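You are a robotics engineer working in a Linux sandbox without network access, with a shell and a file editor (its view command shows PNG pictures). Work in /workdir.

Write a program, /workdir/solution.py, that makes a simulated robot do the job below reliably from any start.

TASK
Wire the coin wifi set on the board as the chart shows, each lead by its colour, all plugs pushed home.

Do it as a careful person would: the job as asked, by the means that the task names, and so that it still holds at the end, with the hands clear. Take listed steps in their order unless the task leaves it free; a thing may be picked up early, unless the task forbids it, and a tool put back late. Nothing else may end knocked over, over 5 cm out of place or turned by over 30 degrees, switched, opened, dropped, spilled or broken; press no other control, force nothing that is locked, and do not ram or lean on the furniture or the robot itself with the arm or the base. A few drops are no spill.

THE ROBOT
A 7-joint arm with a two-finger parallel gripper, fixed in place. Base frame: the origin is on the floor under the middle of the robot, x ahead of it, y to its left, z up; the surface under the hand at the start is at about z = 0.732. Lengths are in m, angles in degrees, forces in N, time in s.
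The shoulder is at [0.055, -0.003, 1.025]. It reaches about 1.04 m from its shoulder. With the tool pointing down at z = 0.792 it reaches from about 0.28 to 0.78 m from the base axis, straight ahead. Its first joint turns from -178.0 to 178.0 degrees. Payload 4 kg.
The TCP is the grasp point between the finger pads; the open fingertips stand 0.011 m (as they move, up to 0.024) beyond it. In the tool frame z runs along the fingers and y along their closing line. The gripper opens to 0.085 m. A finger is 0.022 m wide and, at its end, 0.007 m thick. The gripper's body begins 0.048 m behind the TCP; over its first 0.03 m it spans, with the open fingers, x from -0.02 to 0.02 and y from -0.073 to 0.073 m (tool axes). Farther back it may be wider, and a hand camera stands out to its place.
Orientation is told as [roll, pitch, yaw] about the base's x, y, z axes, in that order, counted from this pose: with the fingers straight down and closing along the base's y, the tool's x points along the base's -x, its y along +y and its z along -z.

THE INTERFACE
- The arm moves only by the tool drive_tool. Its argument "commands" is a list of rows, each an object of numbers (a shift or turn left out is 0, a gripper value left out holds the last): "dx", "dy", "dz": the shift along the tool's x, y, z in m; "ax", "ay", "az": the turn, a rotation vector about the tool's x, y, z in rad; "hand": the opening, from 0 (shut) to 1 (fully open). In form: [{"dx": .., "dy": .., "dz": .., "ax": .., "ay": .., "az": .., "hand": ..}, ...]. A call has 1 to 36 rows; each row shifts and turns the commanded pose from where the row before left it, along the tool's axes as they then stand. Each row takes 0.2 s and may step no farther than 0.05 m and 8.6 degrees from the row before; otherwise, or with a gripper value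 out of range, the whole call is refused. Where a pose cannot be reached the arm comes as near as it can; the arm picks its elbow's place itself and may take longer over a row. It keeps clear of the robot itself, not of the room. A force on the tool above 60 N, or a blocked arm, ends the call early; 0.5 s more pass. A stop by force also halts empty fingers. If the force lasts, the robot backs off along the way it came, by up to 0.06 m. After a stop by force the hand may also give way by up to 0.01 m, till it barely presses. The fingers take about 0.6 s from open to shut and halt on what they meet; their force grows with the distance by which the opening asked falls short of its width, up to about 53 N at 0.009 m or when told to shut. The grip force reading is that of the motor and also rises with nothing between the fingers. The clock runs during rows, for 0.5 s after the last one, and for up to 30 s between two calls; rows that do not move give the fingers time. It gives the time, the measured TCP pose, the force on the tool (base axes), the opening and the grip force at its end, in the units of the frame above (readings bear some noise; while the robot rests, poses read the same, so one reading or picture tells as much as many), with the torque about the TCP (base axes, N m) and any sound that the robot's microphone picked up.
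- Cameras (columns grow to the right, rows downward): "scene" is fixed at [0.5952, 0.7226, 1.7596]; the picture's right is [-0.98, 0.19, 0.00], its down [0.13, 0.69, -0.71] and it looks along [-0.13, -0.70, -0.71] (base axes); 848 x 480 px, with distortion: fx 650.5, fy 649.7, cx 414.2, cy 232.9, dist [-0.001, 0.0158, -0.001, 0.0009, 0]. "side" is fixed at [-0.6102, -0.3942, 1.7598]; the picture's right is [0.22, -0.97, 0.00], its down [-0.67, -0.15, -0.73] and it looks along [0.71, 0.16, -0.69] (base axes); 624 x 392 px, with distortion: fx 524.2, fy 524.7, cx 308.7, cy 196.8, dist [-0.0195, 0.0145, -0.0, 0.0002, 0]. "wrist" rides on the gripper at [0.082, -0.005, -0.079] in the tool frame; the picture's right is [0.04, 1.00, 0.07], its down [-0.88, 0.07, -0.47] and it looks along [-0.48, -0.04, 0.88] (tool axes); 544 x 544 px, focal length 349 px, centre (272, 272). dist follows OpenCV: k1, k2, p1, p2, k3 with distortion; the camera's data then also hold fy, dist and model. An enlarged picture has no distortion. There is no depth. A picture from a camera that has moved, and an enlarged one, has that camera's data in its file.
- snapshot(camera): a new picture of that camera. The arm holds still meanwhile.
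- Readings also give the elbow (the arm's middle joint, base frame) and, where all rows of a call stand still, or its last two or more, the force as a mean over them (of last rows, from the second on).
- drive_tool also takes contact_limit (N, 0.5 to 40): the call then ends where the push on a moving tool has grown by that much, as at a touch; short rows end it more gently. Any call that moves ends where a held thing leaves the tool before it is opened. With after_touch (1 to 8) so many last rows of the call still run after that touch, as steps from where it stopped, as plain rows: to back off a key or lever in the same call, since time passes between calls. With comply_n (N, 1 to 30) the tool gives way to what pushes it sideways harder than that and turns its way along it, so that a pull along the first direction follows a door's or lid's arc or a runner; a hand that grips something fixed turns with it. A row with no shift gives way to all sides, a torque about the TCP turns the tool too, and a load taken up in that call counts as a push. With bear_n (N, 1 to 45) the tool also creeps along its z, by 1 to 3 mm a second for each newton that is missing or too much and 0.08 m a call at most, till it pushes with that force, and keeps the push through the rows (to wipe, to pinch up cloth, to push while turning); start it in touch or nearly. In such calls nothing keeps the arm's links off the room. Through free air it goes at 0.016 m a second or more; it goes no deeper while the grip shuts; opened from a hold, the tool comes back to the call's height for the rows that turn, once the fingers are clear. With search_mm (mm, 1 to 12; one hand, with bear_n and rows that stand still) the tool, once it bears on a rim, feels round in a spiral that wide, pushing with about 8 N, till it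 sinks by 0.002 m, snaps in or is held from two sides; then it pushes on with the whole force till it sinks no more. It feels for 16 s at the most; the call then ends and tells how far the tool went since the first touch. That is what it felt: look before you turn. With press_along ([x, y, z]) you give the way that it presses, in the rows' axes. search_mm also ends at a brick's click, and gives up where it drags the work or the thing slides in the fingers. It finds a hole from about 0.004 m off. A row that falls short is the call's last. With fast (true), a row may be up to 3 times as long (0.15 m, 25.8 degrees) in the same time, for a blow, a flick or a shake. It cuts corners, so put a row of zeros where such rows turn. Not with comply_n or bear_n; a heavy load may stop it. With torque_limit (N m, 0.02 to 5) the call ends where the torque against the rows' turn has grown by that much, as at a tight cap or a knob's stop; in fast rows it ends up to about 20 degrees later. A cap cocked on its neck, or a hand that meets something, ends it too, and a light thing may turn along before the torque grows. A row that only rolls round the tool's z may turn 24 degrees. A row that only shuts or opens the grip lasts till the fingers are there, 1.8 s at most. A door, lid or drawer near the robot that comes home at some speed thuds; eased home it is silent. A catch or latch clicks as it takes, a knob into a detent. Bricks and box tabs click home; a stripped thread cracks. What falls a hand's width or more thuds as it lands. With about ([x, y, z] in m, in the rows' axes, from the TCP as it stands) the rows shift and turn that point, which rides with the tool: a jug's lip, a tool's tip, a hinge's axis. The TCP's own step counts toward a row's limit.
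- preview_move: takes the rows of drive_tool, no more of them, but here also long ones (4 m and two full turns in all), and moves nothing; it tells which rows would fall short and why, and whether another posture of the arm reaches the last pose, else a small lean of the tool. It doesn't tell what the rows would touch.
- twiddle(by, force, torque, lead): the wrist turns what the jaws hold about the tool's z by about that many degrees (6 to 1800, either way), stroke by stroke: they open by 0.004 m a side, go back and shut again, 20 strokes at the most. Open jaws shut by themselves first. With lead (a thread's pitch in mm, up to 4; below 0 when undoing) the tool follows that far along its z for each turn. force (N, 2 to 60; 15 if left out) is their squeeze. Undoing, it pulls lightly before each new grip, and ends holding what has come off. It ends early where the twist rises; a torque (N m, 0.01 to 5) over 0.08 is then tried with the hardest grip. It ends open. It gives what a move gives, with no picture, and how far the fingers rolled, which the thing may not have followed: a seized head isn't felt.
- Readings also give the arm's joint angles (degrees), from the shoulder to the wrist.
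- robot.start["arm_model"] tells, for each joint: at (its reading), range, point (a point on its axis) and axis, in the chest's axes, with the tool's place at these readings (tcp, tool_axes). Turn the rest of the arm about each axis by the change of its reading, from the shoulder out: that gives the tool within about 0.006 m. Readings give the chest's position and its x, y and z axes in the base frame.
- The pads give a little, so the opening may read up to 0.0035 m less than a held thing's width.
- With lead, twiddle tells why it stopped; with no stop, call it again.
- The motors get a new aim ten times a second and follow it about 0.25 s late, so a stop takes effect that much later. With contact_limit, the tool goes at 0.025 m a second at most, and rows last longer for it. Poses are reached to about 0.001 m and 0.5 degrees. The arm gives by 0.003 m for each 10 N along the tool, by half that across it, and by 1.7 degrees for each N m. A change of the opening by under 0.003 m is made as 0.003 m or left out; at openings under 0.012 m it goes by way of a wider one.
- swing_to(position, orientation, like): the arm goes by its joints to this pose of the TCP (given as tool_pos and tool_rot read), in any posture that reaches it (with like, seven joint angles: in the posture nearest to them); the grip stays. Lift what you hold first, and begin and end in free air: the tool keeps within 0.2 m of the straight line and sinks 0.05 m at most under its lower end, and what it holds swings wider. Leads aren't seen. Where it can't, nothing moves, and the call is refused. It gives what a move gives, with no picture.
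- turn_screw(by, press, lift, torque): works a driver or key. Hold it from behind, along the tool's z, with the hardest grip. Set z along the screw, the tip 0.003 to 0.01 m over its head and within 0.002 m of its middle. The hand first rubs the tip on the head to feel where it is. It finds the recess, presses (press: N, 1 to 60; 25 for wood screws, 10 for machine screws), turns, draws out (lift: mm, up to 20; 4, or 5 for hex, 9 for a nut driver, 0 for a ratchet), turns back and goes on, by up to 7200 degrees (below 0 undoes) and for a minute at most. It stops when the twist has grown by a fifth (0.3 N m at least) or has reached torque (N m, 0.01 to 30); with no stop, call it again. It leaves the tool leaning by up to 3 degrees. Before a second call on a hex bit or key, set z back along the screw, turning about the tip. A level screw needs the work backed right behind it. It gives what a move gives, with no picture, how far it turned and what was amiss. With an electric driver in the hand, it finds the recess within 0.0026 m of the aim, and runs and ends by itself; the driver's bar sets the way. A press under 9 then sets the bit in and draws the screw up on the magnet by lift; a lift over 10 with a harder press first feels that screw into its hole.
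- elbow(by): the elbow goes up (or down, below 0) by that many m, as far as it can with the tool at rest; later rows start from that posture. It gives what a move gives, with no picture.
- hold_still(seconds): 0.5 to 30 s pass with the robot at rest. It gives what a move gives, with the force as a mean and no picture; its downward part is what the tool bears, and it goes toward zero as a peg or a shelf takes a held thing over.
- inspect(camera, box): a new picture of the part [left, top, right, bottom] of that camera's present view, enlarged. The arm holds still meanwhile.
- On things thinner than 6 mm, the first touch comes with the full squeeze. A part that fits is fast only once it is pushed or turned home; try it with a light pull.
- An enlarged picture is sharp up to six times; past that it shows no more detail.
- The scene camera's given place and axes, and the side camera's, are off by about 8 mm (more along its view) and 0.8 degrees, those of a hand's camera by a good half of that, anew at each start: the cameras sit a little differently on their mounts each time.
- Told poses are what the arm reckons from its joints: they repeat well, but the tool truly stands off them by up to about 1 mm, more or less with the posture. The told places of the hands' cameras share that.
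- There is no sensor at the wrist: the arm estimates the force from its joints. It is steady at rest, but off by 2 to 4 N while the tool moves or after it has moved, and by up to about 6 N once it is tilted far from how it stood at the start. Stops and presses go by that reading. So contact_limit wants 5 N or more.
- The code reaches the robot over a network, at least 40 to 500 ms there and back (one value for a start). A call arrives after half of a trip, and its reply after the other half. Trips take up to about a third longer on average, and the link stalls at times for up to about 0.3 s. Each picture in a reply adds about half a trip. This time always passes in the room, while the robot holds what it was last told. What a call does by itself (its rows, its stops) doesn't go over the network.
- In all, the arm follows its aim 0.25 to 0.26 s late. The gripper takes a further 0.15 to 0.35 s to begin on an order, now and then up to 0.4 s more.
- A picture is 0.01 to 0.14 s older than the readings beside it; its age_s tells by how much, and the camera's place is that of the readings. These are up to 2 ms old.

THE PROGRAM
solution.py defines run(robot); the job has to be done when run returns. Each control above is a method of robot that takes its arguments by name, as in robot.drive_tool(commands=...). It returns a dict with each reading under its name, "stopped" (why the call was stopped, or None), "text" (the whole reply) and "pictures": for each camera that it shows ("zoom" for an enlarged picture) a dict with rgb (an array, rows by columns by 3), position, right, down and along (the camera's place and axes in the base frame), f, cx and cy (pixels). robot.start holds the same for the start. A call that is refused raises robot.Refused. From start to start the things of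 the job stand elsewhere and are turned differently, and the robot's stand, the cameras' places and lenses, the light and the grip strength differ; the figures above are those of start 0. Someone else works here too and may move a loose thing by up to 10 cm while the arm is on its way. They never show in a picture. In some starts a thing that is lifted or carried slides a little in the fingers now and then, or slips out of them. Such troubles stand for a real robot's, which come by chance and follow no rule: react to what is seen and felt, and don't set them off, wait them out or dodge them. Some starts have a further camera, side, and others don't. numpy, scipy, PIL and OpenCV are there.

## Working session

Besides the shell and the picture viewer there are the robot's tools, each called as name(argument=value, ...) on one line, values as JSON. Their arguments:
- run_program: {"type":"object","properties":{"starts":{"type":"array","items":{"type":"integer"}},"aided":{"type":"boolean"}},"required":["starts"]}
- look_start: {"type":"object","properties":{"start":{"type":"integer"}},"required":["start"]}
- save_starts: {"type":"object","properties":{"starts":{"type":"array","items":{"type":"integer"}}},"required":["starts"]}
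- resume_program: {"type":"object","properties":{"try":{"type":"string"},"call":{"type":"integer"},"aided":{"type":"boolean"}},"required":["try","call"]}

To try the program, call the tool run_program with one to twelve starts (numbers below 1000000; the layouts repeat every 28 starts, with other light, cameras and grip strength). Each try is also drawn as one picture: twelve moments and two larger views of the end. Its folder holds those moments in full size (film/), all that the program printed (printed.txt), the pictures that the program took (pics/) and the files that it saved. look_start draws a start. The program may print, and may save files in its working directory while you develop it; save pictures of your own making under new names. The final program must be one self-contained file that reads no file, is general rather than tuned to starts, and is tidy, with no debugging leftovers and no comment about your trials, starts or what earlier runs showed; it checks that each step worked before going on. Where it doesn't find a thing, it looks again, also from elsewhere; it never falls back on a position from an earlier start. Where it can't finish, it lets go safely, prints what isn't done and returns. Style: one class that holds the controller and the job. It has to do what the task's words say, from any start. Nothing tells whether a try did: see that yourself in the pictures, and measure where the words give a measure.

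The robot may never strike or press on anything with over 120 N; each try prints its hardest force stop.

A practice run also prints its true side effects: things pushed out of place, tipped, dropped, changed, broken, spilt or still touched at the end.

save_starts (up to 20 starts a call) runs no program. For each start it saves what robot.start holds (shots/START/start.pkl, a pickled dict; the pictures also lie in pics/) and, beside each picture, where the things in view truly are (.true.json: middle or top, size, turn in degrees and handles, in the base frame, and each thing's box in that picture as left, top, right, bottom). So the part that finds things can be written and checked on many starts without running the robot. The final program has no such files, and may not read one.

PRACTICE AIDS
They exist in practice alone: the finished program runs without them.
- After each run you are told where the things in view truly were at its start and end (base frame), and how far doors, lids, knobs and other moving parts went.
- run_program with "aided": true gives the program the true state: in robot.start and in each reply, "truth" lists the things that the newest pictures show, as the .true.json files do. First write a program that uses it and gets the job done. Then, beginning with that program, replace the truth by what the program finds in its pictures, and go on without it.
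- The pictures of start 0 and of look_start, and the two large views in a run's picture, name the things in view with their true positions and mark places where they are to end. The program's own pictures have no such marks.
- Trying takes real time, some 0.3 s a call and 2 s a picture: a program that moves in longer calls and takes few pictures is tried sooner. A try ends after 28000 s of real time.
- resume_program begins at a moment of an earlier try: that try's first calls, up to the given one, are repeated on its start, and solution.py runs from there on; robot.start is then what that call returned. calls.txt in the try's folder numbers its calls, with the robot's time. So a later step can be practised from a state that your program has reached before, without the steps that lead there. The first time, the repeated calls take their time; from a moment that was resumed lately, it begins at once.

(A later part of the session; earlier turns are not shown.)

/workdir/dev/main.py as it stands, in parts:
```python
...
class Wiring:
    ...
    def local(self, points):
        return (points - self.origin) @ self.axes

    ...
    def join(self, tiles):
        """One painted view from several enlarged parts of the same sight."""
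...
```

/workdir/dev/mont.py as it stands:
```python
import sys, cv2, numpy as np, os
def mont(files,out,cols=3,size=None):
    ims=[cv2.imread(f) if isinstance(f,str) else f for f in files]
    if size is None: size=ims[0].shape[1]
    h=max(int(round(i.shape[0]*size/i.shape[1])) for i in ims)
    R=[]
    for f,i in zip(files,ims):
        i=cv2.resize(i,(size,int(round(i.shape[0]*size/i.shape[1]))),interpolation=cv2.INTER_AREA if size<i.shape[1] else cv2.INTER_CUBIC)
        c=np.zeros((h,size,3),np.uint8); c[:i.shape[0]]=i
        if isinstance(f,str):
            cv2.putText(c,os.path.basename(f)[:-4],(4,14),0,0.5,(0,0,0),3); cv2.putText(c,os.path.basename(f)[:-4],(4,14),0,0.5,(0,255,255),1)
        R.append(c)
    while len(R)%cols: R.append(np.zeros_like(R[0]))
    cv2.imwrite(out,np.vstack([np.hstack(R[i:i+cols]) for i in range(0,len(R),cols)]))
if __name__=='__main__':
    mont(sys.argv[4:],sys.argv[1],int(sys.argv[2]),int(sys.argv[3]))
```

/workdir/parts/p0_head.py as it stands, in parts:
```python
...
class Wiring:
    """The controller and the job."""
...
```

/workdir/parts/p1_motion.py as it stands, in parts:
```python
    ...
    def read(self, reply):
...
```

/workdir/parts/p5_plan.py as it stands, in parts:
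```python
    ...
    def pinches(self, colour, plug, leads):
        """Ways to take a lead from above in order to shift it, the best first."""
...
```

View /tmp/m.png

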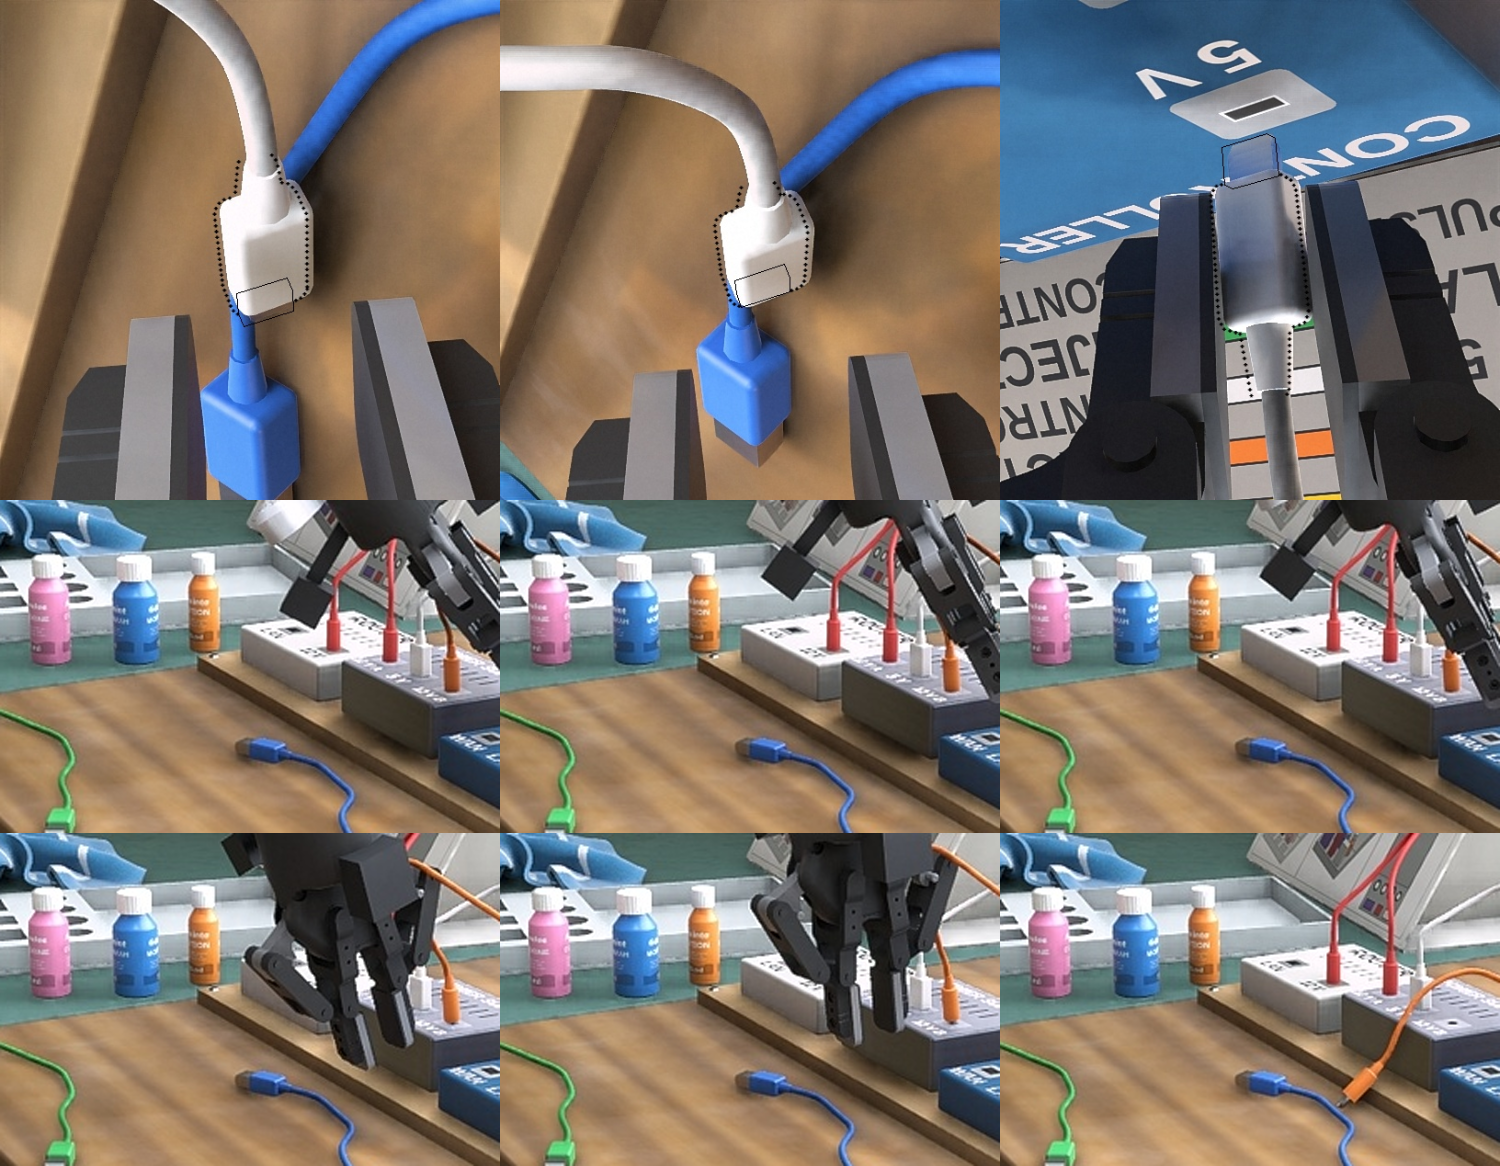

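```bash
cd /workdir && cat parts/p4_leads.py
```

```text
    # ------------------------------------------------------------------ finding leads

    @staticmethod
    def hand_boxes(width):
        """Boxes in the tool's frame that hold the fingers, the gripper, its cameras and the wrist."""
        half = width / MM / 2
        boxes = [((-x, x), sorted((side * half, side * (half + y))), z) for side in (1, -1) for x, y, z in
                 ((11, 6.5, (13.5, 23.5)), (11, 13, (-12, 13.5)), (19, 24, (-30, -12)), (19, 42, (-48, -30)))]
        boxes += [((-20, 20), (-70, 70), (-78, -48)), ((-20, 20), (-60, 60), (-100, -78)), ((68, 112), (-23, 13), (-115, -75)),
                  ((-60, -33), (-20, 20), (-135, -85)), ((40, 80), (-46, 46), (-175, -125))]
        boxes += [((-x, x), (-y, y), (-310, -78)) for x, y in ((44, 17), (33, 33), (17, 44))]
        return np.array(boxes) * MM

    def board_boxes(self):
        """Boxes in the board's frame: the six devices, then the plate."""
        boxes = [((x - w * self.scale / 2, x + w * self.scale / 2), (-d * self.scale / 2, d * self.scale / 2),
                  (0, h * self.scale)) for x, w, d, h in DEVICES.values()]
        return np.array(boxes + [((-365, 395), (-72, 72), (0, 14))]) * MM

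    def outline(self, view, boxes, origin, axes):
        mask = np.zeros(view.rgb.shape[:2], np.uint8)
        for box in boxes:
            corners = origin + np.array(list(itertools.product(*box))) @ axes.T
            if ((corners - view.eye) @ view.axes[:, 2]).min() > 0.01:
                cv2.fillConvexPoly(mask, cv2.convexHull(self.project(view, corners).astype(np.int32)), 1)
        return mask > 0

    def local(self, points):
        return (points - self.origin) @ self.axes

    def paint(self, view):
        """Gives the view a layer for each lead: 200 on the lead, 100 off it, 0 where it could not be told."""
        rgb = cv2.GaussianBlur(view.rgb.astype(np.float32), (0, 0), 0.7)
        hue, saturation, value = cv2.split(cv2.cvtColor(rgb, cv2.COLOR_RGB2HSV))
        per_mm = MM * view.f / (view.eye[2] - self.origin[2])
        coarse = cv2.resize(view.rgb, None, fx=0.4 / per_mm, fy=0.4 / per_mm, interpolation=cv2.INTER_AREA)
        ground = cv2.resize(cv2.medianBlur(coarse, 19), rgb.shape[1::-1]).astype(np.float32)
        hand = self.outline(view, self.hand_boxes(view.width)[:9] + [-MM, MM], view.p, view.R)
        boxes = self.board_boxes() + [-1.5 * MM, 1.5 * MM]
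        frames = [self.local(mouth)[:, None] + np.outer([13, 11.5, 0], [-MM, MM]) for mouth in self.sockets.values()]
        strip = [((x, x + 0.11), (-0.31, 0), (0, 0)) for x in np.arange(-0.41, 0.4, 0.11)]
        devices, controller, pale, plate, table = (self.outline(view, part, self.origin, self.axes) for part in (
            boxes[:6], boxes[2:3], frames + [boxes[0], boxes[4], boxes[5]], boxes[6:] + [-3 * MM, 3 * MM], strip))
        plate &= ~devices & ~hand
        timber = np.percentile(rgb[plate], 70, axis=0) if plate.any() else np.zeros(3)
        glare = (value > 248) & (hue > 25) & (hue < 70) & (saturation > 0.12)

        def widen(image, size):
            return cv2.dilate(image, np.ones((int(size * per_mm) | 1,) * 2, np.uint8))

        def stands_out(fits, level, base, on_plate):
            lift = level - np.maximum(base, np.where(plate, on_plate, -20))
            peak = widen(lift * fits, 9)
            return fits & (peak > 40) & (lift > 0.42 * peak)

        masks, clear = {}, {colour: ~hand for colour in CHART}
        printed = np.histogram2d(*self.project(view, self.labels).T[::-1], [np.arange(n + 1) - 0.5 for n in hue.shape])[0]
        pale |= widen(printed, 3.5) > 0
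        pale |= ~devices & (ground.min(-1) > np.maximum(0.84 * ground.max(-1), np.where(table, 205, 130)))
        clear["white"] &= ~pale
        clear["blue"] &= ~controller
        fits = clear["white"] & (saturation < 0.27) & (rgb[..., 0] > 1.1 * np.minimum(ground[..., 0], 215))
        masks["white"] = stands_out(fits, rgb.min(-1), ground.min(-1), timber.min())
        for colour, (low, high) in self.bands.items():
            vivid, mix = HUES[colour][2:]
            fits = clear[colour] & ((hue - low) % 360 < high - low) & (saturation > vivid) & (saturation * value > 30) & ~glare
            masks[colour] = stands_out(fits, rgb @ np.float32(mix), widen(ground @ np.float32(mix), 40 * (high < 90)), timber @ mix)
        view.hues = (hue[np.any([masks[colour] for colour in HUES], 0) & table & ~plate & ~devices] + 30) % 360 - 30
        gaps = [cv2.distanceTransform((~masks[colour]).astype(np.uint8), cv2.DIST_L2, 3) for colour in ("orange", "yellow")]
        glare &= (np.minimum(*gaps) < 7 * per_mm) & (np.abs(rgb - ground).max(-1) > 35)
        masks["orange"] |= glare & (gaps[0] < gaps[1])
        masks["yellow"] |= glare & (gaps[0] >= gaps[1])
        view.layers = {colour: (100 * masks[colour] + 100 * clear[colour]).astype(np.uint8) for colour in CHART}
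        return view

    def learn_hues(self, views):
        """Sets the borders between kindred colours midway between the hues that the leads have in this light."""
        hues = np.concatenate([self.paint(view).hues for view in views])
        for pair in (("red", "orange"), ("orange", "yellow"), ("blue", "purple")) * 5:
            below, beyond = (self.bands[colour] for colour in pair)
            groups = [hues[(hues > low) & (hues < high)] for low, high in (below, beyond)]
            if min(map(len, groups)) > 50:
                below[1] = beyond[0] = np.mean([np.median(group) for group in groups])

    def join(self, tiles):
        """One painted view from several enlarged parts of the same sight."""
        view = Record(**vars(tiles[0]))
        size = int(1.6 * self.frame_size)
        view.f, view.centre, view.tiles = 1.6 * self.focal, np.full(2, size / 2), tiles
        warps = [np.c_[np.eye(2) * view.f / tile.f, view.centre - tile.centre * view.f / tile.f] for tile in tiles]
        view.layers = {colour: np.max([cv2.warpAffine(tile.layers.pop(colour), warp, (size, size))
                                       for tile, warp in zip(tiles, warps)], 0) for colour in CHART}
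        return view

    def shows(self, view, colour, points):
        """Whether the points have the lead's colour in a view, and whether they can be seen there."""
        values = self.sample(view.layers[colour], self.project(view, points))[0] * np.float32(0.01)
        return np.maximum(values - 1, 0), np.minimum(values, 1)

    def floor(self, points):
        """The height of the table, plate or device under these points."""
        flat, boxes = self.local(points)[..., None, :2], self.board_boxes()
        over = ((flat > boxes[:, :2, 0]) & (flat < boxes[:, :2, 1])).all(-1)
        return self.origin[2] + (over * boxes[:, 2, 1]).max(-1)

    def trace(self, views, colour):
        """Points in space that have the lead's colour in all views that show them."""
        found, loose = [np.zeros((0, 3))], self.anchor(colour) is None
        ceiling = ([-0.17, -0.1], [0.03, 0.09]) if loose else ([-0.28, -0.14, 0.07, 0.16], [0.035, 0.18, 0.18, 0.08])
        for view in views:
            stride = max(1, int(1.8 * MM * view.f / (view.eye[2] - self.origin[2])))
            pixels = np.argwhere(view.layers[colour][::stride, ::stride] > 150)[:, ::-1] * stride
            rays = self.rays(view, pixels)[:, None]
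            levels = self.origin[2] + np.arange(1.5 * MM, max(ceiling[1]), 2 * MM)[:, None]
            points = (view.eye + rays * (levels - view.eye[2]) / rays[..., 2:]).reshape(-1, 3)
            x, y, z = self.local(points).T
            points = points[(x > -0.41) & (x < 0.5) & (y > -0.42) & (y < 0.16) & (z < np.interp(y, *ceiling))]
            if len(points):
                hits, sights = np.sum([self.shows(other, colour, points) for other in views], 0)
                found.append(points[(hits > 1.5) & (hits > 0.8 * sights)])
        points = np.unique(np.round(np.vstack(found) / (1.5 * MM)), axis=0) * 1.5 * MM
        return points[points[:, 2] > self.floor(points)]

    def thin(self, points):
        """Fewer points of a lead, without the false ones that stand over its lying parts."""
        height = points[:, 2] - self.floor(points)
        lying = cKDTree(points[height < 0.003, :2]).query(points[:, :2])[0] < 0.002
        return np.unique(np.round(points[~lying | (height < 0.005) | (height > 0.035)] / 0.003), axis=0) * 0.003

    def plug_score(self, views, colour, kind, middles, axes):
        """How much the lead's colour looks like a plug's body with a cable behind it and nothing round it."""
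        width, thickness, _, _, _, tip = PLUGS[kind]
        inner, outer = 0.17 * (width + thickness), width / 2 + 3.2
        front = 14.5 + (tip if colour == "white" else 0)
        marks = np.array([(t, s, 0.09 if s else 0.02) for t in (-9, -4.5, 0, 4.5, 9) for s in (-inner, 0, inner)]
                         + [(t, 0, 0.1) for t in (-14, -18, -22, -26)]
                         + [(t, s, -0.06) for t in (-8, 0, 8) for s in (-outer, outer)]
                         + [(t, s, -0.06) for t in (-15, -21) for s in (-5, 5)]
                         + [(t, s, -0.07) for t in (front, front + 4) for s in (-inner, 0, inner)])
        total = weight = 0
        for view in views:
            across = unit(np.cross(axes, middles - view.eye))
            points = middles[..., None, :] + MM * (marks[:, :1] * axes[..., None, :] + marks[:, 1:2] * across[..., None, :])
            hits, sights = self.shows(view, colour, points)
            shown = sights.mean(-1) > 0.7
            total, weight = total + shown * (hits @ marks[:, 2]), weight + shown
        return total / np.maximum(weight, 2.2) / 1.4

    def spot_plugs(self, views, colour, kinds, points):
        """The loose plugs of a lead, the most plug-like first."""
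        points = points[points[:, 2] < self.floor(points) + 0.06]
        if len(points) == 0:
            return []
        bulk = cKDTree(points).query_ball_point(points, 5 * MM, return_length=True)
        directions = np.array([turn(Z, yaw) @ turn(Y, dip) @ X for dip in range(-40, 81, 20) for yaw in range(0, 360, 12)])
        random, anchor, plugs = np.random.default_rng(0), self.anchor(colour), []
        while bulk.max() > 45 and len(plugs) < 14:
            seed = points[bulk.argmax()]
            bulk[np.linalg.norm(points - seed, axis=1) < 0.016] = 0
            for kind in kinds:
                axes = np.repeat(directions, 5, 0)
                middles = seed + axes * np.resize([-8, -4, 0, 4, 8], len(axes))[:, None] * MM
                for spread in (1.0, 0.7, 0.45, 0.3, 0.0):
                    aloft = middles[:, 2] - self.floor(middles) - 0.017 * abs(axes[:, 2])
                    score = self.plug_score(views, colour, kind, middles, axes) - 0.05 * abs(axes[:, 2])
                    score -= np.interp(aloft, (-0.02, 0, 0.006, 0.046), (0.8, 0, 0, 0.08))
                    best = np.repeat(np.argsort(-score)[:12], 25)
                    middles = middles[best] + random.normal(0, 2.2 * MM * spread, (len(best), 3))
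                    axes = unit(axes[best] + random.normal(0, 0.13 * spread, (len(best), 3)))
                plugs.append(Record(colour=colour, kind=kind, middle=middles.mean(0), axis=unit(axes.mean(0)), score=score.max()))
        if anchor is not None:
            plugs = [plug for plug in plugs if 0.035 < np.linalg.norm(plug.middle - anchor - 0.02 * Z) < LENGTHS[colour] + 0.03]
        plugs.sort(key=lambda plug: -plug.score)
        return [plug for i, plug in enumerate(plugs)
                if plug.score > 0.45 and all(np.linalg.norm(plug.middle - other.middle) > 0.02 for other in plugs[:i])]

    @staticmethod
    def plug_parts(kind):
        """Corner points of body, boot, cable and tip in a plug's frame: x to the tip, y along its width."""
        width, thickness, radius, tip_width, tip_thickness, tip = np.array(PLUGS[kind]) * MM
        angles = np.radians(np.arange(9, 360, 18))
        circle = np.c_[np.cos(angles), np.sin(angles)]

        def ring(x, w, t, r):
            return np.c_[np.full(len(circle), x), np.sign(circle) * [w / 2 - r, t / 2 - r] + r * circle]

        ease = 0.3 * MM if width == thickness else radius
        body = [ring(end * (BODY / 2 - ease * (1 - s)), width - 2 * ease * (1 - c), thickness - 2 * ease * (1 - c),
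                     radius - ease * (1 - c)) for end in (1, -1) for s, c in ((0, 1), (0.707, 0.707), (1, 0))]
        rounds = [ring(-BODY / 2 - x, d, d, d / 2) for x, d in ((0, 7.2 * MM), (BOOT, 5.3 * MM), (BOOT - MM, CABLE), (2 * BOOT, CABLE))]
        nose = [ring(BODY / 2 + x, tip_width, tip_thickness, tip_width / 2 if width == thickness else 0) for x in (0, tip)]
        return [np.vstack(part) for part in (body, rounds[:2], rounds[2:], nose)]

    def silhouette(self, view, plug):
        """Points along the outline of a plug's coloured parts in a view, with their outward directions."""
        parts = [plug.middle + self.scale * part @ plug.axes.T for part in self.shapes[plug.kind]]
        pixels = [self.project(view, part).astype(np.float32) for part in parts]
        hulls = [cv2.convexHull(part, returnPoints=False)[:, 0] for part in pixels]
        tip_hides = plug.colour == "white" or plug.axes[:, 0] @ (plug.middle - view.eye) < 0
        points, normals = [], []
        for k, others in ((0, [1, 2, 3] if tip_hides else [1, 2]), (1, [0, 2])):
            loop = parts[k][np.r_[hulls[k], hulls[k][0]]]
            edges = np.diff(loop, axis=0)
            outward = np.cross(edges, unit(loop[1:] - view.eye))
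            lengths = np.r_[0, np.cumsum(np.linalg.norm(outward, axis=1))]
            where = np.interp(np.arange(0, lengths[-1] - 1e-5, 0.8 * MM), lengths, np.arange(len(lengths)))
            index = where.astype(int)
            spots = loop[index] + (where - index)[:, None] * edges[index]
            shown, flat = np.ones(len(spots), bool), self.project(view, spots)[:, None]
            for corners in (pixels[j][hulls[j]] for j in others):
                sides, spokes = np.roll(corners, -1, 0) - corners, flat - corners
                shown &= (sides[:, 0] * spokes[..., 1] - sides[:, 1] * spokes[..., 0]).min(1) < 0
            points.append(spots[shown])
            normals.append(unit(outward[index[shown]]))
        return np.vstack(points), np.vstack(normals)

    def tint(self, view, colour):
        """An image that is high on the lead's colour, in light and in shade."""
        rgb = cv2.GaussianBlur(view.rgb.astype(np.float32), (0, 0), 1.2)
        rgb[self.outline(view, self.hand_boxes(view.width)[:9], view.p, view.R)] = np.nan
        if colour == "white":
            return np.log(rgb.min(-1) + 25) / 3
        return rgb @ np.float32(HUES[colour][3]) / (rgb.max(-1) + 40)

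    def snap_outline(self, views, tints, plug, reaches, slack):
        """Moves a plug's model onto the edges in the pictures; slack tells how far each of its six values may go."""
        plug, moved = Record(**vars(plug)), np.zeros(6)
        for reach in reaches:
            offsets, effects, gaps, strengths = np.arange(-reach - 0.3, reach + 0.31, 0.1), [], [], []
            for view, tint in zip(views, tints):
                points, normals = self.silhouette(view, plug)
                profile, inside = self.sample(tint, self.project(view, points[:, None] + MM * offsets[:, None] * normals[:, None]))
                shown = (inside & ~np.isnan(profile))[:, abs(offsets) < 0.55].all(1)
                points, normals = points[shown], normals[shown]
                fall = np.nan_to_num((profile[:, :-6] - profile[:, 6:]) * inside[:, 6:])[shown]
                best = (fall * (1 - 0.4 * (offsets[3:-3] / reach) ** 2)).argmax(1)
                arm, normals = (points - plug.middle) @ plug.axes / MM, normals @ plug.axes
                effects.append(np.c_[normals, np.cross(arm, normals)])
                gaps.append(offsets[3 + best])
                strengths.append(np.clip(fall[np.arange(len(best)), best] / 0.2, 0, 1))
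            effect, gap, strength = np.vstack(effects), np.concatenate(gaps), np.concatenate(strengths)
            step = np.zeros(6)
            for _ in range(5):
                weight = strength / (1 + ((gap - effect @ step) / (0.2 * reach)) ** 2)
                step = np.linalg.solve(effect.T * weight @ effect + np.diag(slack ** -2), effect.T @ (weight * gap) - moved / slack ** 2)
            moved += step
            plug.middle, plug.axes = plug.middle + plug.axes @ step[:3] * MM, plug.axes @ spin(step[3:])
        plug.axis, plug.fit = plug.axes[:, 0], np.sum(strength / (1 + ((gap - effect @ step) / 0.25) ** 2)) / max(len(gap), 12)
        return plug

    def fit_plug(self, views, guess, kinds):
        """The plug's exact pose and kind, from enlarged pictures."""
        tints, across = [self.tint(view, guess.colour) for view in views], unit(np.cross(Z, guess.axis))
        level, fits = np.stack([guess.axis, across, np.cross(guess.axis, across)], 1), []
        for kind in kinds:
            for roll in (0,) if kind in ROUND else (0, 30, 60, 90, -60, -30):
                plug = Record(colour=guess.colour, kind=kind, middle=guess.middle, axes=level @ turn(X, roll))
                fits.append(self.snap_outline(views, tints, plug, (4, 3, 2, 1.2, 0.8, 0.8), np.array([9, 9, 9, 0.3, 0.5, 0.5])))
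        return max(fits, key=lambda plug: plug.fit + 0.03 * abs(plug.axes[2, 2]))

    def laid_flat(self, plug):
        """A roughly placed plug as it most likely lies: on its broad side, and level if it is near to that."""
        plug, rest = Record(**vars(plug)), self.floor(plug.middle) + PLUGS[plug.kind][1] * MM * self.scale / 2
        if abs(plug.axis[2]) < 0.3 and plug.middle[2] < rest + 0.003:
            plug.axis = unit(plug.axis * [1, 1, 0])
        plug.middle = np.r_[plug.middle[:2], max(plug.middle[2], rest + 0.015 * abs(plug.axis[2]))]
        across = unit(np.cross(Z, plug.axis))
        plug.axes = np.stack([plug.axis, across, np.cross(plug.axis, across)], 1)
        return plug

    def survey(self, low, high, y):
        """Pictures of a stretch of the table from several sides, and the points of every lead in it."""
        stops = np.linspace(low - 0.15, high + 0.15, 3 + 2 * int((high - low) / 0.3))
        if abs(self.local(self.p)[0] - stops[-1]) < abs(self.local(self.p)[0] - stops[0]):
            stops = stops[::-1]
        sights = []
        for k, stop in enumerate(stops):
            x = np.clip(stop, min(low + 0.12, (low + high) / 2), max(high - 0.12, (low + high) / 2))
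            target = self.place(x, y, 0)
            eye = self.place(np.clip(stop, x - 0.15, x + 0.15), min(y + 0.15, 0.08) - 0.18 * (k % 2 == 0), 0.42)
            self.look(target, eye, 0.7 * (heading(self.axes[:, 1]) - heading(target - self.shoulder)))
            sights.append([self.picture(self.place(x + side, y, 0), 0.38) for side in (-0.12, 0.12)])
        if not self.seated and high - low > 0.6:
            self.learn_hues(sum(sights, []))
        views = [self.join([self.paint(tile) for tile in tiles]) for tiles in sights]
        return views, {colour: self.trace(views, colour) for colour in CHART}

    def close_views(self, middle, axis):
        """Enlarged pictures, from three sides, of a plug or a stretch of cable."""
        across = unit(np.cross(Z, axis))
        along = np.cross(across, Z) * np.copysign(1, np.cross(across, Z) @ (self.place(0, -0.2, 0) - middle))
        across *= np.copysign(1, across @ (self.p - middle))
        views = []
        for side in (0.11 * across - 0.02 * along, 0.09 * along, -0.11 * across - 0.02 * along):
            self.look(middle, middle + side + 0.3 * Z)
            views.append(self.paint(self.picture(middle, 0.11)))
        return views

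    def measure(self, guess, kinds):
        """The exact pose of the plug at or near a guessed place, with the close views that show it."""
        for _ in range(2):
            views = self.close_views(guess.middle, guess.axis)
            plug = self.fit_plug(views, guess, kinds)
            if plug.fit < 0.6:
                for other in self.spot_plugs(views, guess.colour, kinds, self.trace(views, guess.colour))[:1]:
                    plug = max(plug, self.fit_plug(views, other, kinds), key=lambda plug: plug.fit)
            self.debug("measure", views, plug)
            if plug.fit < 0.35:
                return None, views
            if np.linalg.norm(plug.middle - guess.middle) < 0.025:
                break
            guess = plug
        return plug, views

    def refresh(self, leads, views, middle):
        """Replaces the leads' points round a place by those that close views of it give."""
        for colour, points in leads.items():
            close = self.thin(self.trace(views, colour))
            leads[colour] = np.vstack([points[np.linalg.norm(points - middle, axis=1) > 0.04],
                                       close[np.linalg.norm(close - middle, axis=1) <= 0.04]])

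    def stands_in(self, views, colour, socket):
        """Whether the pictures show a plug of this colour standing home in the socket."""
        home = Record(colour=colour, kind=SOCKETS[socket][2], middle=self.sockets[socket] + BODY * self.scale / 2 * Z,
                      axes=np.stack([-Z, self.axes[:, 0], -self.axes[:, 1]], 1))
        gain, least = (3, 0.19) if colour == "white" else (1, 0.12)
        seen = self.snap_outline(views, [gain * self.tint(view, colour) for view in views], home, (3, 2, 1.2, 0.8, 0.8),
                                 np.array([2, 1, 1, 0.02, 0.02, 0.02]))
        self.debug("stands", socket, seen, home)
        return seen.fit > least and np.linalg.norm(seen.middle - home.middle) < 0.003
```

```bash
cd /workdir && ./lg 020_start80 860 1480 200 | grep -v "survey\|heard"
```

```text
868 press 0.4:-1 2.2:0 5.2:2 5.7:4 7.0:6 8.4:7 10.7:9 10.8:11 top [-0.1 1.1 -0.1 3.8] end [-0 1.4 0.5 3.8] 3
871 SEATED yellow
902 measure blue rj45 [340.4 -83.8 6.3] yaw 1 pitch -0 roll -2 fit 0.76 
902 plan controller WAN 0 NONE best 9.0
902 plan router LAN 0 NONE best 9.0
911 measure blue rj45 [-108 -88.2 6.3] yaw -180 pitch -0 roll -2 fit 0.74 
911 plan controller WAN 0 NONE best 9.0
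911 plan router LAN 0 NONE best 9.0
928 pinch cost 2.9 w 0.0 [236.5 -91.9 3.1] span 0.104 goal [-253.9 -159.6 5.8] -155 0.3
934 SETBACK blue its plug did not lie so that it could be taken
973 measure blue rj45 [340.2 -83.8 7.4] yaw -0 pitch 0 roll -2 fit 0.82 
973 plan controller WAN 0 NONE best 9.0
973 plan router LAN 0 NONE best 9.0
982 measure blue rj45 [-108 -88.3 6.4] yaw -180 pitch -0 roll -2 fit 0.77 
982 plan controller WAN 0 NONE best 9.0
982 plan router LAN 0 NONE best 9.0
1002 pinch cost 3.7 w 0.0 [212.3 -93.8 3.1] span 0.128 goal [134 -179.5 5.8] -45 0.3
1007 SETBACK blue its plug did not lie so that it could be taken
1038 measure blue rj45 [340.7 -83.6 6.9] yaw -1 pitch 0 roll -2 fit 0.83 
1038 plan controller WAN 0 NONE best 9.0
1038 plan router LAN 0 NONE best 9.0
1047 measure blue rj45 [-107.9 -88.1 6.6] yaw -180 pitch 0 roll -0 fit 0.78 
1047 plan controller WAN 0 NONE best 9.0
1047 plan router LAN 0 NONE best 9.0
1066 pinch cost 4.4 w 0.0 [213.2 -91.9 3.1] span 0.128 goal [198 -159.6 5.8] -25 0.3
1071 SETBACK blue its plug did not lie so that it could be taken
1109 measure blue rj45 [-414.4 -93.2 20.9] yaw -124 pitch -51 roll -39 fit 0.18 
1119 measure blue rj45 [341.2 -83.5 6.6] yaw -2 pitch -0 roll -2 fit 0.81 
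1119 plan controller WAN 0 NONE best 9.0
1119 plan router LAN 0 NONE best 9.0
1128 measure blue rj45 [-107.8 -88.3 6.7] yaw -180 pitch 0 roll -0 fit 0.79 
1128 plan controller WAN 0 NONE best 9.0
1128 plan router LAN 0 NONE best 9.0
1149 pinch cost 5.1 w 0.0 [193.2 -90.2 3.1] span 0.148 goal [-190 -179.5 5.8] -135 0.3
1155 SETBACK blue its plug did not lie so that it could be taken
1185 measure blue rj45 [340.2 -83.3 7.7] yaw -2 pitch 1 roll -1 fit 0.78 
1194 measure blue rj45 [341.4 -83.3 6.7] yaw -2 pitch 0 roll -1 fit 0.74 
1194 plan controller WAN 0 NONE best 9.0
1194 plan router LAN 0 NONE best 9.0
1203 measure blue rj45 [-107.9 -88.2 6.5] yaw -180 pitch 0 roll -2 fit 0.78 
1203 plan controller WAN 0 NONE best 9.0
1203 plan router LAN 0 NONE best 9.0
1223 pinch cost 5.7 w 0.0 [214.5 -90.7 3.1] span 0.127 goal [-109.2 -194.9 5.8] -112 0.5
1228 SETBACK blue its plug did not lie so that it could be taken
1268 measure blue rj45 [-414 -92.3 17.8] yaw -121 pitch -47 roll -43 fit 0.22 
1278 measure blue rj45 [341.4 -83.4 6.5] yaw -2 pitch -0 roll -3 fit 0.79 
1278 plan controller WAN 0 NONE best 9.0
1278 plan router LAN 0 NONE best 9.0
1287 measure blue rj45 [-108 -88.3 5.9] yaw -180 pitch 0 roll -0 fit 0.75 
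1287 plan controller WAN 0 NONE best 9.0
1287 plan router LAN 0 NONE best 9.0
1306 rake [341.3 -79 11.6] [1.1 -0.4 2.5]
1307 raked [340.9 -83.4 11.6] [1.1 -2.8 3.4]
1308 raked [341.5 -123.6 11.9] [2.6 -3.5 5.5]
1309 raked [341.7 -124 41 ] [1.6 0.6 -0.8]
1311 SETBACK blue its plug did not lie so that it could be taken
1342 measure blue rj45 [340.6 -123.3 6.2] yaw -5 pitch 0 roll -1 fit 0.74 
1343 plan controller WAN 14 cost 0.45 slant 51 clutter 0.0 open 24 room 1.1 rolls [119.5 -2.7] swerve 0 n 66 cam B yz -0.01
1352 pre 0.70 [1.6 0.8 0 ]
1359 grip w 14.4 gap 14.5 dp [-0.2 -0.1 0.2] [1.7 -0.8 2 ]
1366 hand 0.47 w 14.4 [0.2 0.2 0.6] [-0 -0.7 0 ] [-27 47 29 130 13 -46 -28.] [2.7 0.8 1.5]
1383 press 0.9:1 2.1:5 3.6:5 5.9:9 5.9:13 7.0:14 10.0:14 11.6:16 11.6:20 top [0.2 -0.1 0.2 -0.4] end [-0 0.6 0.3 -0.1] 1
1386 SEATED blue
1408 measure blue rj45 [-176.7 -126.3 8.2] yaw -26 pitch -2 roll 88 fit 0.74 
1408 plan router LAN 0 NONE best 9.0
1419 pinch cost 0.4 w 11.6 [-176.7 -126.3 8.2] span 0 goal [-219 -210 7.8] -100 4.8
1424 SETBACK blue its plug did not lie so that it could be taken
1454 measure blue rj45 [-218.3 -220.9 6.3] yaw -91 pitch -0 roll 0 fit 0.78 
1455 plan router LAN 17 cost 0.22 slant 60 clutter 0.0 open 24 room 1.5 rolls [-27.3 -27.7] swerve 0 n 26 cam B yz 0.00
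1462 pre 0.87 [0.7 -0.5 0 ]
1466 grip w 14.4 gap 14.5 dp [0.8 0.3 -0.2] [0.1 0.2 3 ]
1470 hand 0.59 w 14.4 [0.1 -0.3 0.2] [-0 -1.1 0 ] [26 67 54 111 -14 -20 -52.] [3.5 0.6 2.5]
1480 press 1.4:2 4.1:4 5.4:6 7.0:8 9.6:8 10.9:10 top [0.1 -0.3 1.3 -1.5] end [0.1 -0.2 0.5 -0.9] 3
```

```bash
cd /workdir && cat dev/off.py | head -40; cat dev/ed.py; cat > dev/o_pin.py <<'E'
import sys,pickle,zlib,glob
src=''.join(open(f).read() for f in sorted(glob.glob('/workdir/parts/p*.py')))
exec(src)
np.set_printoptions(suppress=True,precision=1,linewidth=200)
def load(f):
    st,a=pickle.loads(zlib.decompress(open(f,'rb').read())); w=Wiring.__new__(Wiring); vars(w).update(st); w.debug=lambda *a:None; return w,a
if __name__=='__main__':
  for f in sys.argv[1:]:
    w,(p,so,L,o)=load(f); print(f,w.local(p.middle)*1000)
    for q in w.pinches(p.colour,p,L)[:5]:
        print(f'  {q.cost:.2f} span {q.part.span:.3f}',w.local(q.part.middle)*1000,'lean/tilt',np.degrees(np.arcsin(q.R[2,:2])),'open',round(q.opening*1000),'low',round((w.local(q.p+.0235*q.R[:,2])[2]-.011*abs(q.R[2,0]))*1000,1))
E
python3 dev/o_pin.py runs/020_start80/0902_plan.pkz runs/020_start80/0973_plan.pkz; ./lg 020_start79 940 1300 200 | grep -v "survey\|heard"; ./lg 020_start81 520 640 200 | grep -v "survey\|heard"
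```

```text
import sys,os,glob,pickle,time,types
sys.path.insert(0,'/workdir/dev')
import numpy as np,cv2
from mont import mont
np.set_printoptions(suppress=True,linewidth=200,precision=3)
src=''.join(open(f).read() for f in sorted(glob.glob('/workdir/parts/p*.py')))
open('/workdir/dev/main.py','w').write(src)
from main import *
def make(start):
    r=types.SimpleNamespace(start=start); return Wiring(r)
PAL=dict(white=(255,255,255),orange=(0,140,255),red=(0,0,255),green=(0,255,0),purple=(255,0,200),yellow=(0,255,255),blue=(255,80,0))
def loadd(i):
    D=pickle.load(open(f'/workdir/dev/d{i}.pkl','rb')); w=make(D['start']); w.__dict__.update(D['state']); return w,D
def maskim(v):
    im=(cv2.resize(flat(v),v.layers['red'].shape).mean(-1,keepdims=True).repeat(3,-1)*0.35).astype(np.uint8)
    for c,m in v.layers.items(): im[m>150]=PAL[c]
    return im
def drawplug(w,v,p,im=None):
    im=v.rgb[:,:,::-1].copy() if im is None else im
    for x in w.project(v,w.silhouette(v,p)[0]): cv2.circle(im,tuple((x*4).astype(int)),5,(0,0,0),-1,cv2.LINE_AA,2)
    h=cv2.convexHull(w.project(v,p.middle+w.scale*w.shapes[p.kind][3]@p.axes.T).astype(np.int32)); cv2.polylines(im,[h],True,(0,0,255),1)
    return im
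def flat(v):
    if not hasattr(v,'tiles'): return v.rgb[:,:,::-1].copy()
    n=len(v.layers['red']); im=np.zeros((n,n,3),np.uint8)
    for t in v.tiles:
        w=cv2.warpAffine(t.rgb[:,:,::-1],np.c_[np.eye(2)*v.f/t.f,v.centre-t.centre*v.f/t.f],(n,n)); im=np.where(im.any(-1,keepdims=True),im,w)
    return im
import zlib
_st=pickle.load(open('/workdir/shots/0/start.pkl','rb'))
def ld(f):
    st,a=pickle.loads(zlib.decompress(open(f if f[0]=='/' else '/workdir/runs/'+f,'rb').read())); w=make(_st); w.__dict__.update(st); w.debug=lambda *a:None; return w,a
def files(run,tag): return sorted(glob.glob(f'/workdir/runs/{run}/*_{tag}.pkz'))
def cloud(w,p,L,r=0.05,n=300):
    ims=[]
    a=unit(p.axis*[1,1,0]); A=np.stack([a,np.cross(Z,a),Z],1)
    for k in (1,2):
        im=np.full((n if k==1 else n//2,n,3),60,np.uint8); c0=np.array([n/2,len(im)/2+(k-1)*40])
        for c,P in L.items():
            q=(P-p.middle)@A; q=q[(abs(q)<r).all(1)]
def sub(f,a,b,n=1):
    f='/workdir/'+f; s=open(f).read(); assert s.count(a)>=1,(f,a); open(f,'w').write(s.replace(a,b) if n==0 else s.replace(a,b,n))
def between(f,a,b,new):
    f='/workdir/'+f; s=open(f).read(); i=s.index(a); j=s.index(b,i); open(f,'w').write(s[:i]+new+s[j:])
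P0,P1,P2,P3,P4,P5,P6=['parts/'+x+'.py' for x in('p0_head','p1_motion','p2_camera','p3_board','p4_leads','p5_plan','p6_job')]
runs/020_start80/0902_plan.pkz [340.4 -83.8   6.3]
  2.87 span 0.104 [236.8 -92.    3.1] lean/tilt [ -0. -20.] open 15 low 4.8
  2.98 span 0.107 [233.4 -92.7   3.1] lean/tilt [  0. -20.] open 15 low 4.8
  3.20 span 0.104 [236.8 -92.    3.1] lean/tilt [ 0. 20.] open 15 low 4.8
  3.23 span 0.114 [226.6 -94.5   3.1] lean/tilt [  0. -20.] open 15 low 4.8
  3.33 span 0.107 [233.4 -92.7   3.1] lean/tilt [ 0. 20.] open 15 low 4.8
runs/020_start80/0973_plan.pkz [340.2 -83.8   7.4]
  3.72 span 0.104 [236.7 -91.2   3.1] lean/tilt [-0. 20.] open 15 low 4.8
  3.75 span 0.129 [211.4 -94.5   3.1] lean/tilt [ -0. -20.] open 15 low 4.8
  3.78 span 0.106 [234.7 -91.    3.1] lean/tilt [-0. 20.] open 15 low 4.8
  3.87 span 0.108 [232.3 -91.5   3.1] lean/tilt [ 0. 20.] open 15 low 4.8
  3.98 span 0.129 [211.4 -94.5   3.1] lean/tilt [ 0. 20.] open 15 low 4.8
944 grip w 14.5 gap 14.5 dp [-1.1 1.2 -1.3] [1 -1.1 0.7]
948 hand 0.38 w 14.5 [-0 -0.8 -0.6] [0 1.7 0 ] [-122 61 -49 113 21 -15 42.] [-0.8 -4 3 ]
960 press 1.4:1 3.7:4 6.1:4 7.6:6 10.9:6 11.5:8 top [-0.4 -0.2 -0.3 1.4] end [-0.3 0.2 -0.1 1.3] 2
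963 SEATED yellow
993 measure blue rj45 [-154.9 -81.6 5.8] yaw 166 pitch 2 roll 5 fit 0.76 
993 plan controller WAN 0 NONE best 9.0
993 plan router LAN 0 NONE best 9.0
1002 measure blue rj45 [286 -88.3 5.1] yaw -2 pitch 1 roll 1 fit 0.63 
1002 plan controller WAN 0 NONE best 9.0
1002 plan router LAN 0 NONE best 9.0
1019 pinch cost 1.1 w 1.7 [-109.3 -92.8 2.6] span 0.047 goal [197.7 -159.6 5.8] -25 0.6
1024 SETBACK blue its plug did not lie so that it could be taken
1063 measure blue rj45 [135.9 -171.5 8.5] yaw -117 pitch -0 roll 83 fit 0.72 
1063 plan controller WAN 0 NONE best 9.0
1063 plan router LAN 0 NONE best 9.0
1072 measure blue rj45 [247.1 -95.5 6 ] yaw 6 pitch 1 roll -5 fit 0.65 
1072 plan controller WAN 0 NONE best 9.0
1072 plan router LAN 0 NONE best 9.0
1092 pinch cost 0.0 w 0.0 [152.6 -140.1 7.7] span 0.036 goal [-254.2 -159.6 7.8] -155 4.3
1098 SETBACK blue its plug did not lie so that it could be taken
1120 measure blue rj45 [103.9 -125.5 9.3] yaw 39 pitch 10 roll 80 fit 0.60 
1120 plan controller WAN 0 NONE best 9.0
1120 plan router LAN 0 NONE best 9.0
1129 measure blue rj45 [21.7 -194 7.4] yaw -154 pitch 14 roll -63 fit 0.18 
1138 measure blue rj45 [104 -126.1 9.1] yaw 39 pitch 11 roll -79 fit 0.75 
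1147 measure blue rj45 [103.8 -125.7 9.3] yaw 39 pitch 10 roll 80 fit 0.65 
1158 pinch cost 0.2 w 5.5 [83.9 -141.5 4.8] span 0.026 goal [-109.4 -194.9 7.8] -112 4.5
1164 SETBACK blue its plug did not lie so that it could be taken
1202 measure blue rj45 [-105.5 -111.6 6.8] yaw 55 pitch -0 roll -5 fit 0.63 
1203 plan controller WAN 27 cost 0.71 slant 51 clutter 0.0 open 24 room 0.4 rolls [128.7 -7.8] swerve 0 n 57 cam B yz -0.09
1213 pre 0.63 [-0.5 -1.9 -0 ]
1220 grip w 14.5 gap 14.5 dp [-1.8 -0.7 -1 ] [0.4 -1.9 3.5]
1226 hand 0.38 w 14.5 [-0 -0.4 -0.5] [0 0.6 0 ] [9 56 52 138 20 -53 -52.] [-1.7 -2.1 3.7]
1239 press 2.0:-1 4.0:2 6.6:2 8.8:4 10.1:6 13.1:7 13.5:10 top [0.8 -0.3 2.2 0.1] end [0.8 0 2.1 -0.6] 2
1242 SEATED blue
1264 measure blue rj45 [-224.9 -130.9 7.8] yaw -64 pitch -0 roll 90 fit 0.77 
1264 plan router LAN 0 NONE best 9.0
1275 pinch cost 0.2 w 5.5 [-236.2 -107.4 7.9] span 0.026 goal [-219.2 -210 7.8] -100 4.8
1279 SETBACK blue its plug did not lie so that it could be taken
522 press 0.6:0 1.4:4 2.8:5 4.9:7 4.9:12 5.0:14 6.7:16 9.6:16 11.0:19 11.0:21 top [0.2 -0.3 -0.3 -0.8] end [0 0.8 -0.2 0.4] 2
525 SEATED green
547 measure green rj45 [143.3 -93 8 ] yaw -51 pitch -9 roll 81 fit 0.86 
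547 plan injector DATA 0 NONE best 9.0
557 pinch cost 0.9 w 11.2 [143.3 -93 8 ] span 0 goal [-54.6 -165.7 7.7] -147 1.8
562 SETBACK green its plug did not lie so that it could be taken
584 measure green rj45 [30 -174.4 6.4] yaw -102 pitch 0 roll 90 fit 0.90 
584 plan injector DATA 0 NONE best 9.0
595 pinch cost 0.1 w 1.5 [36.8 -141.6 7.4] span 0.033 goal [-103.2 -133.5 7.7] -170 1.9
600 SETBACK green its plug did not lie so that it could be taken
622 measure green rj45 [-96 -134 7.8] yaw -162 pitch 0 roll 69 fit 0.85 
623 plan injector DATA 9 cost 3.81 slant 42 clutter 0.0 open 25 room 2.8 rolls [104.1 101.1] swerve -90 n 25 cam A yz -0.00
633 pre 0.78 [-0 -0 -0.3]
639 grip w 11.2 gap 15.7 dp [-0.3 -0.1 -2.6] [-2.5 3.7 3.7]
```

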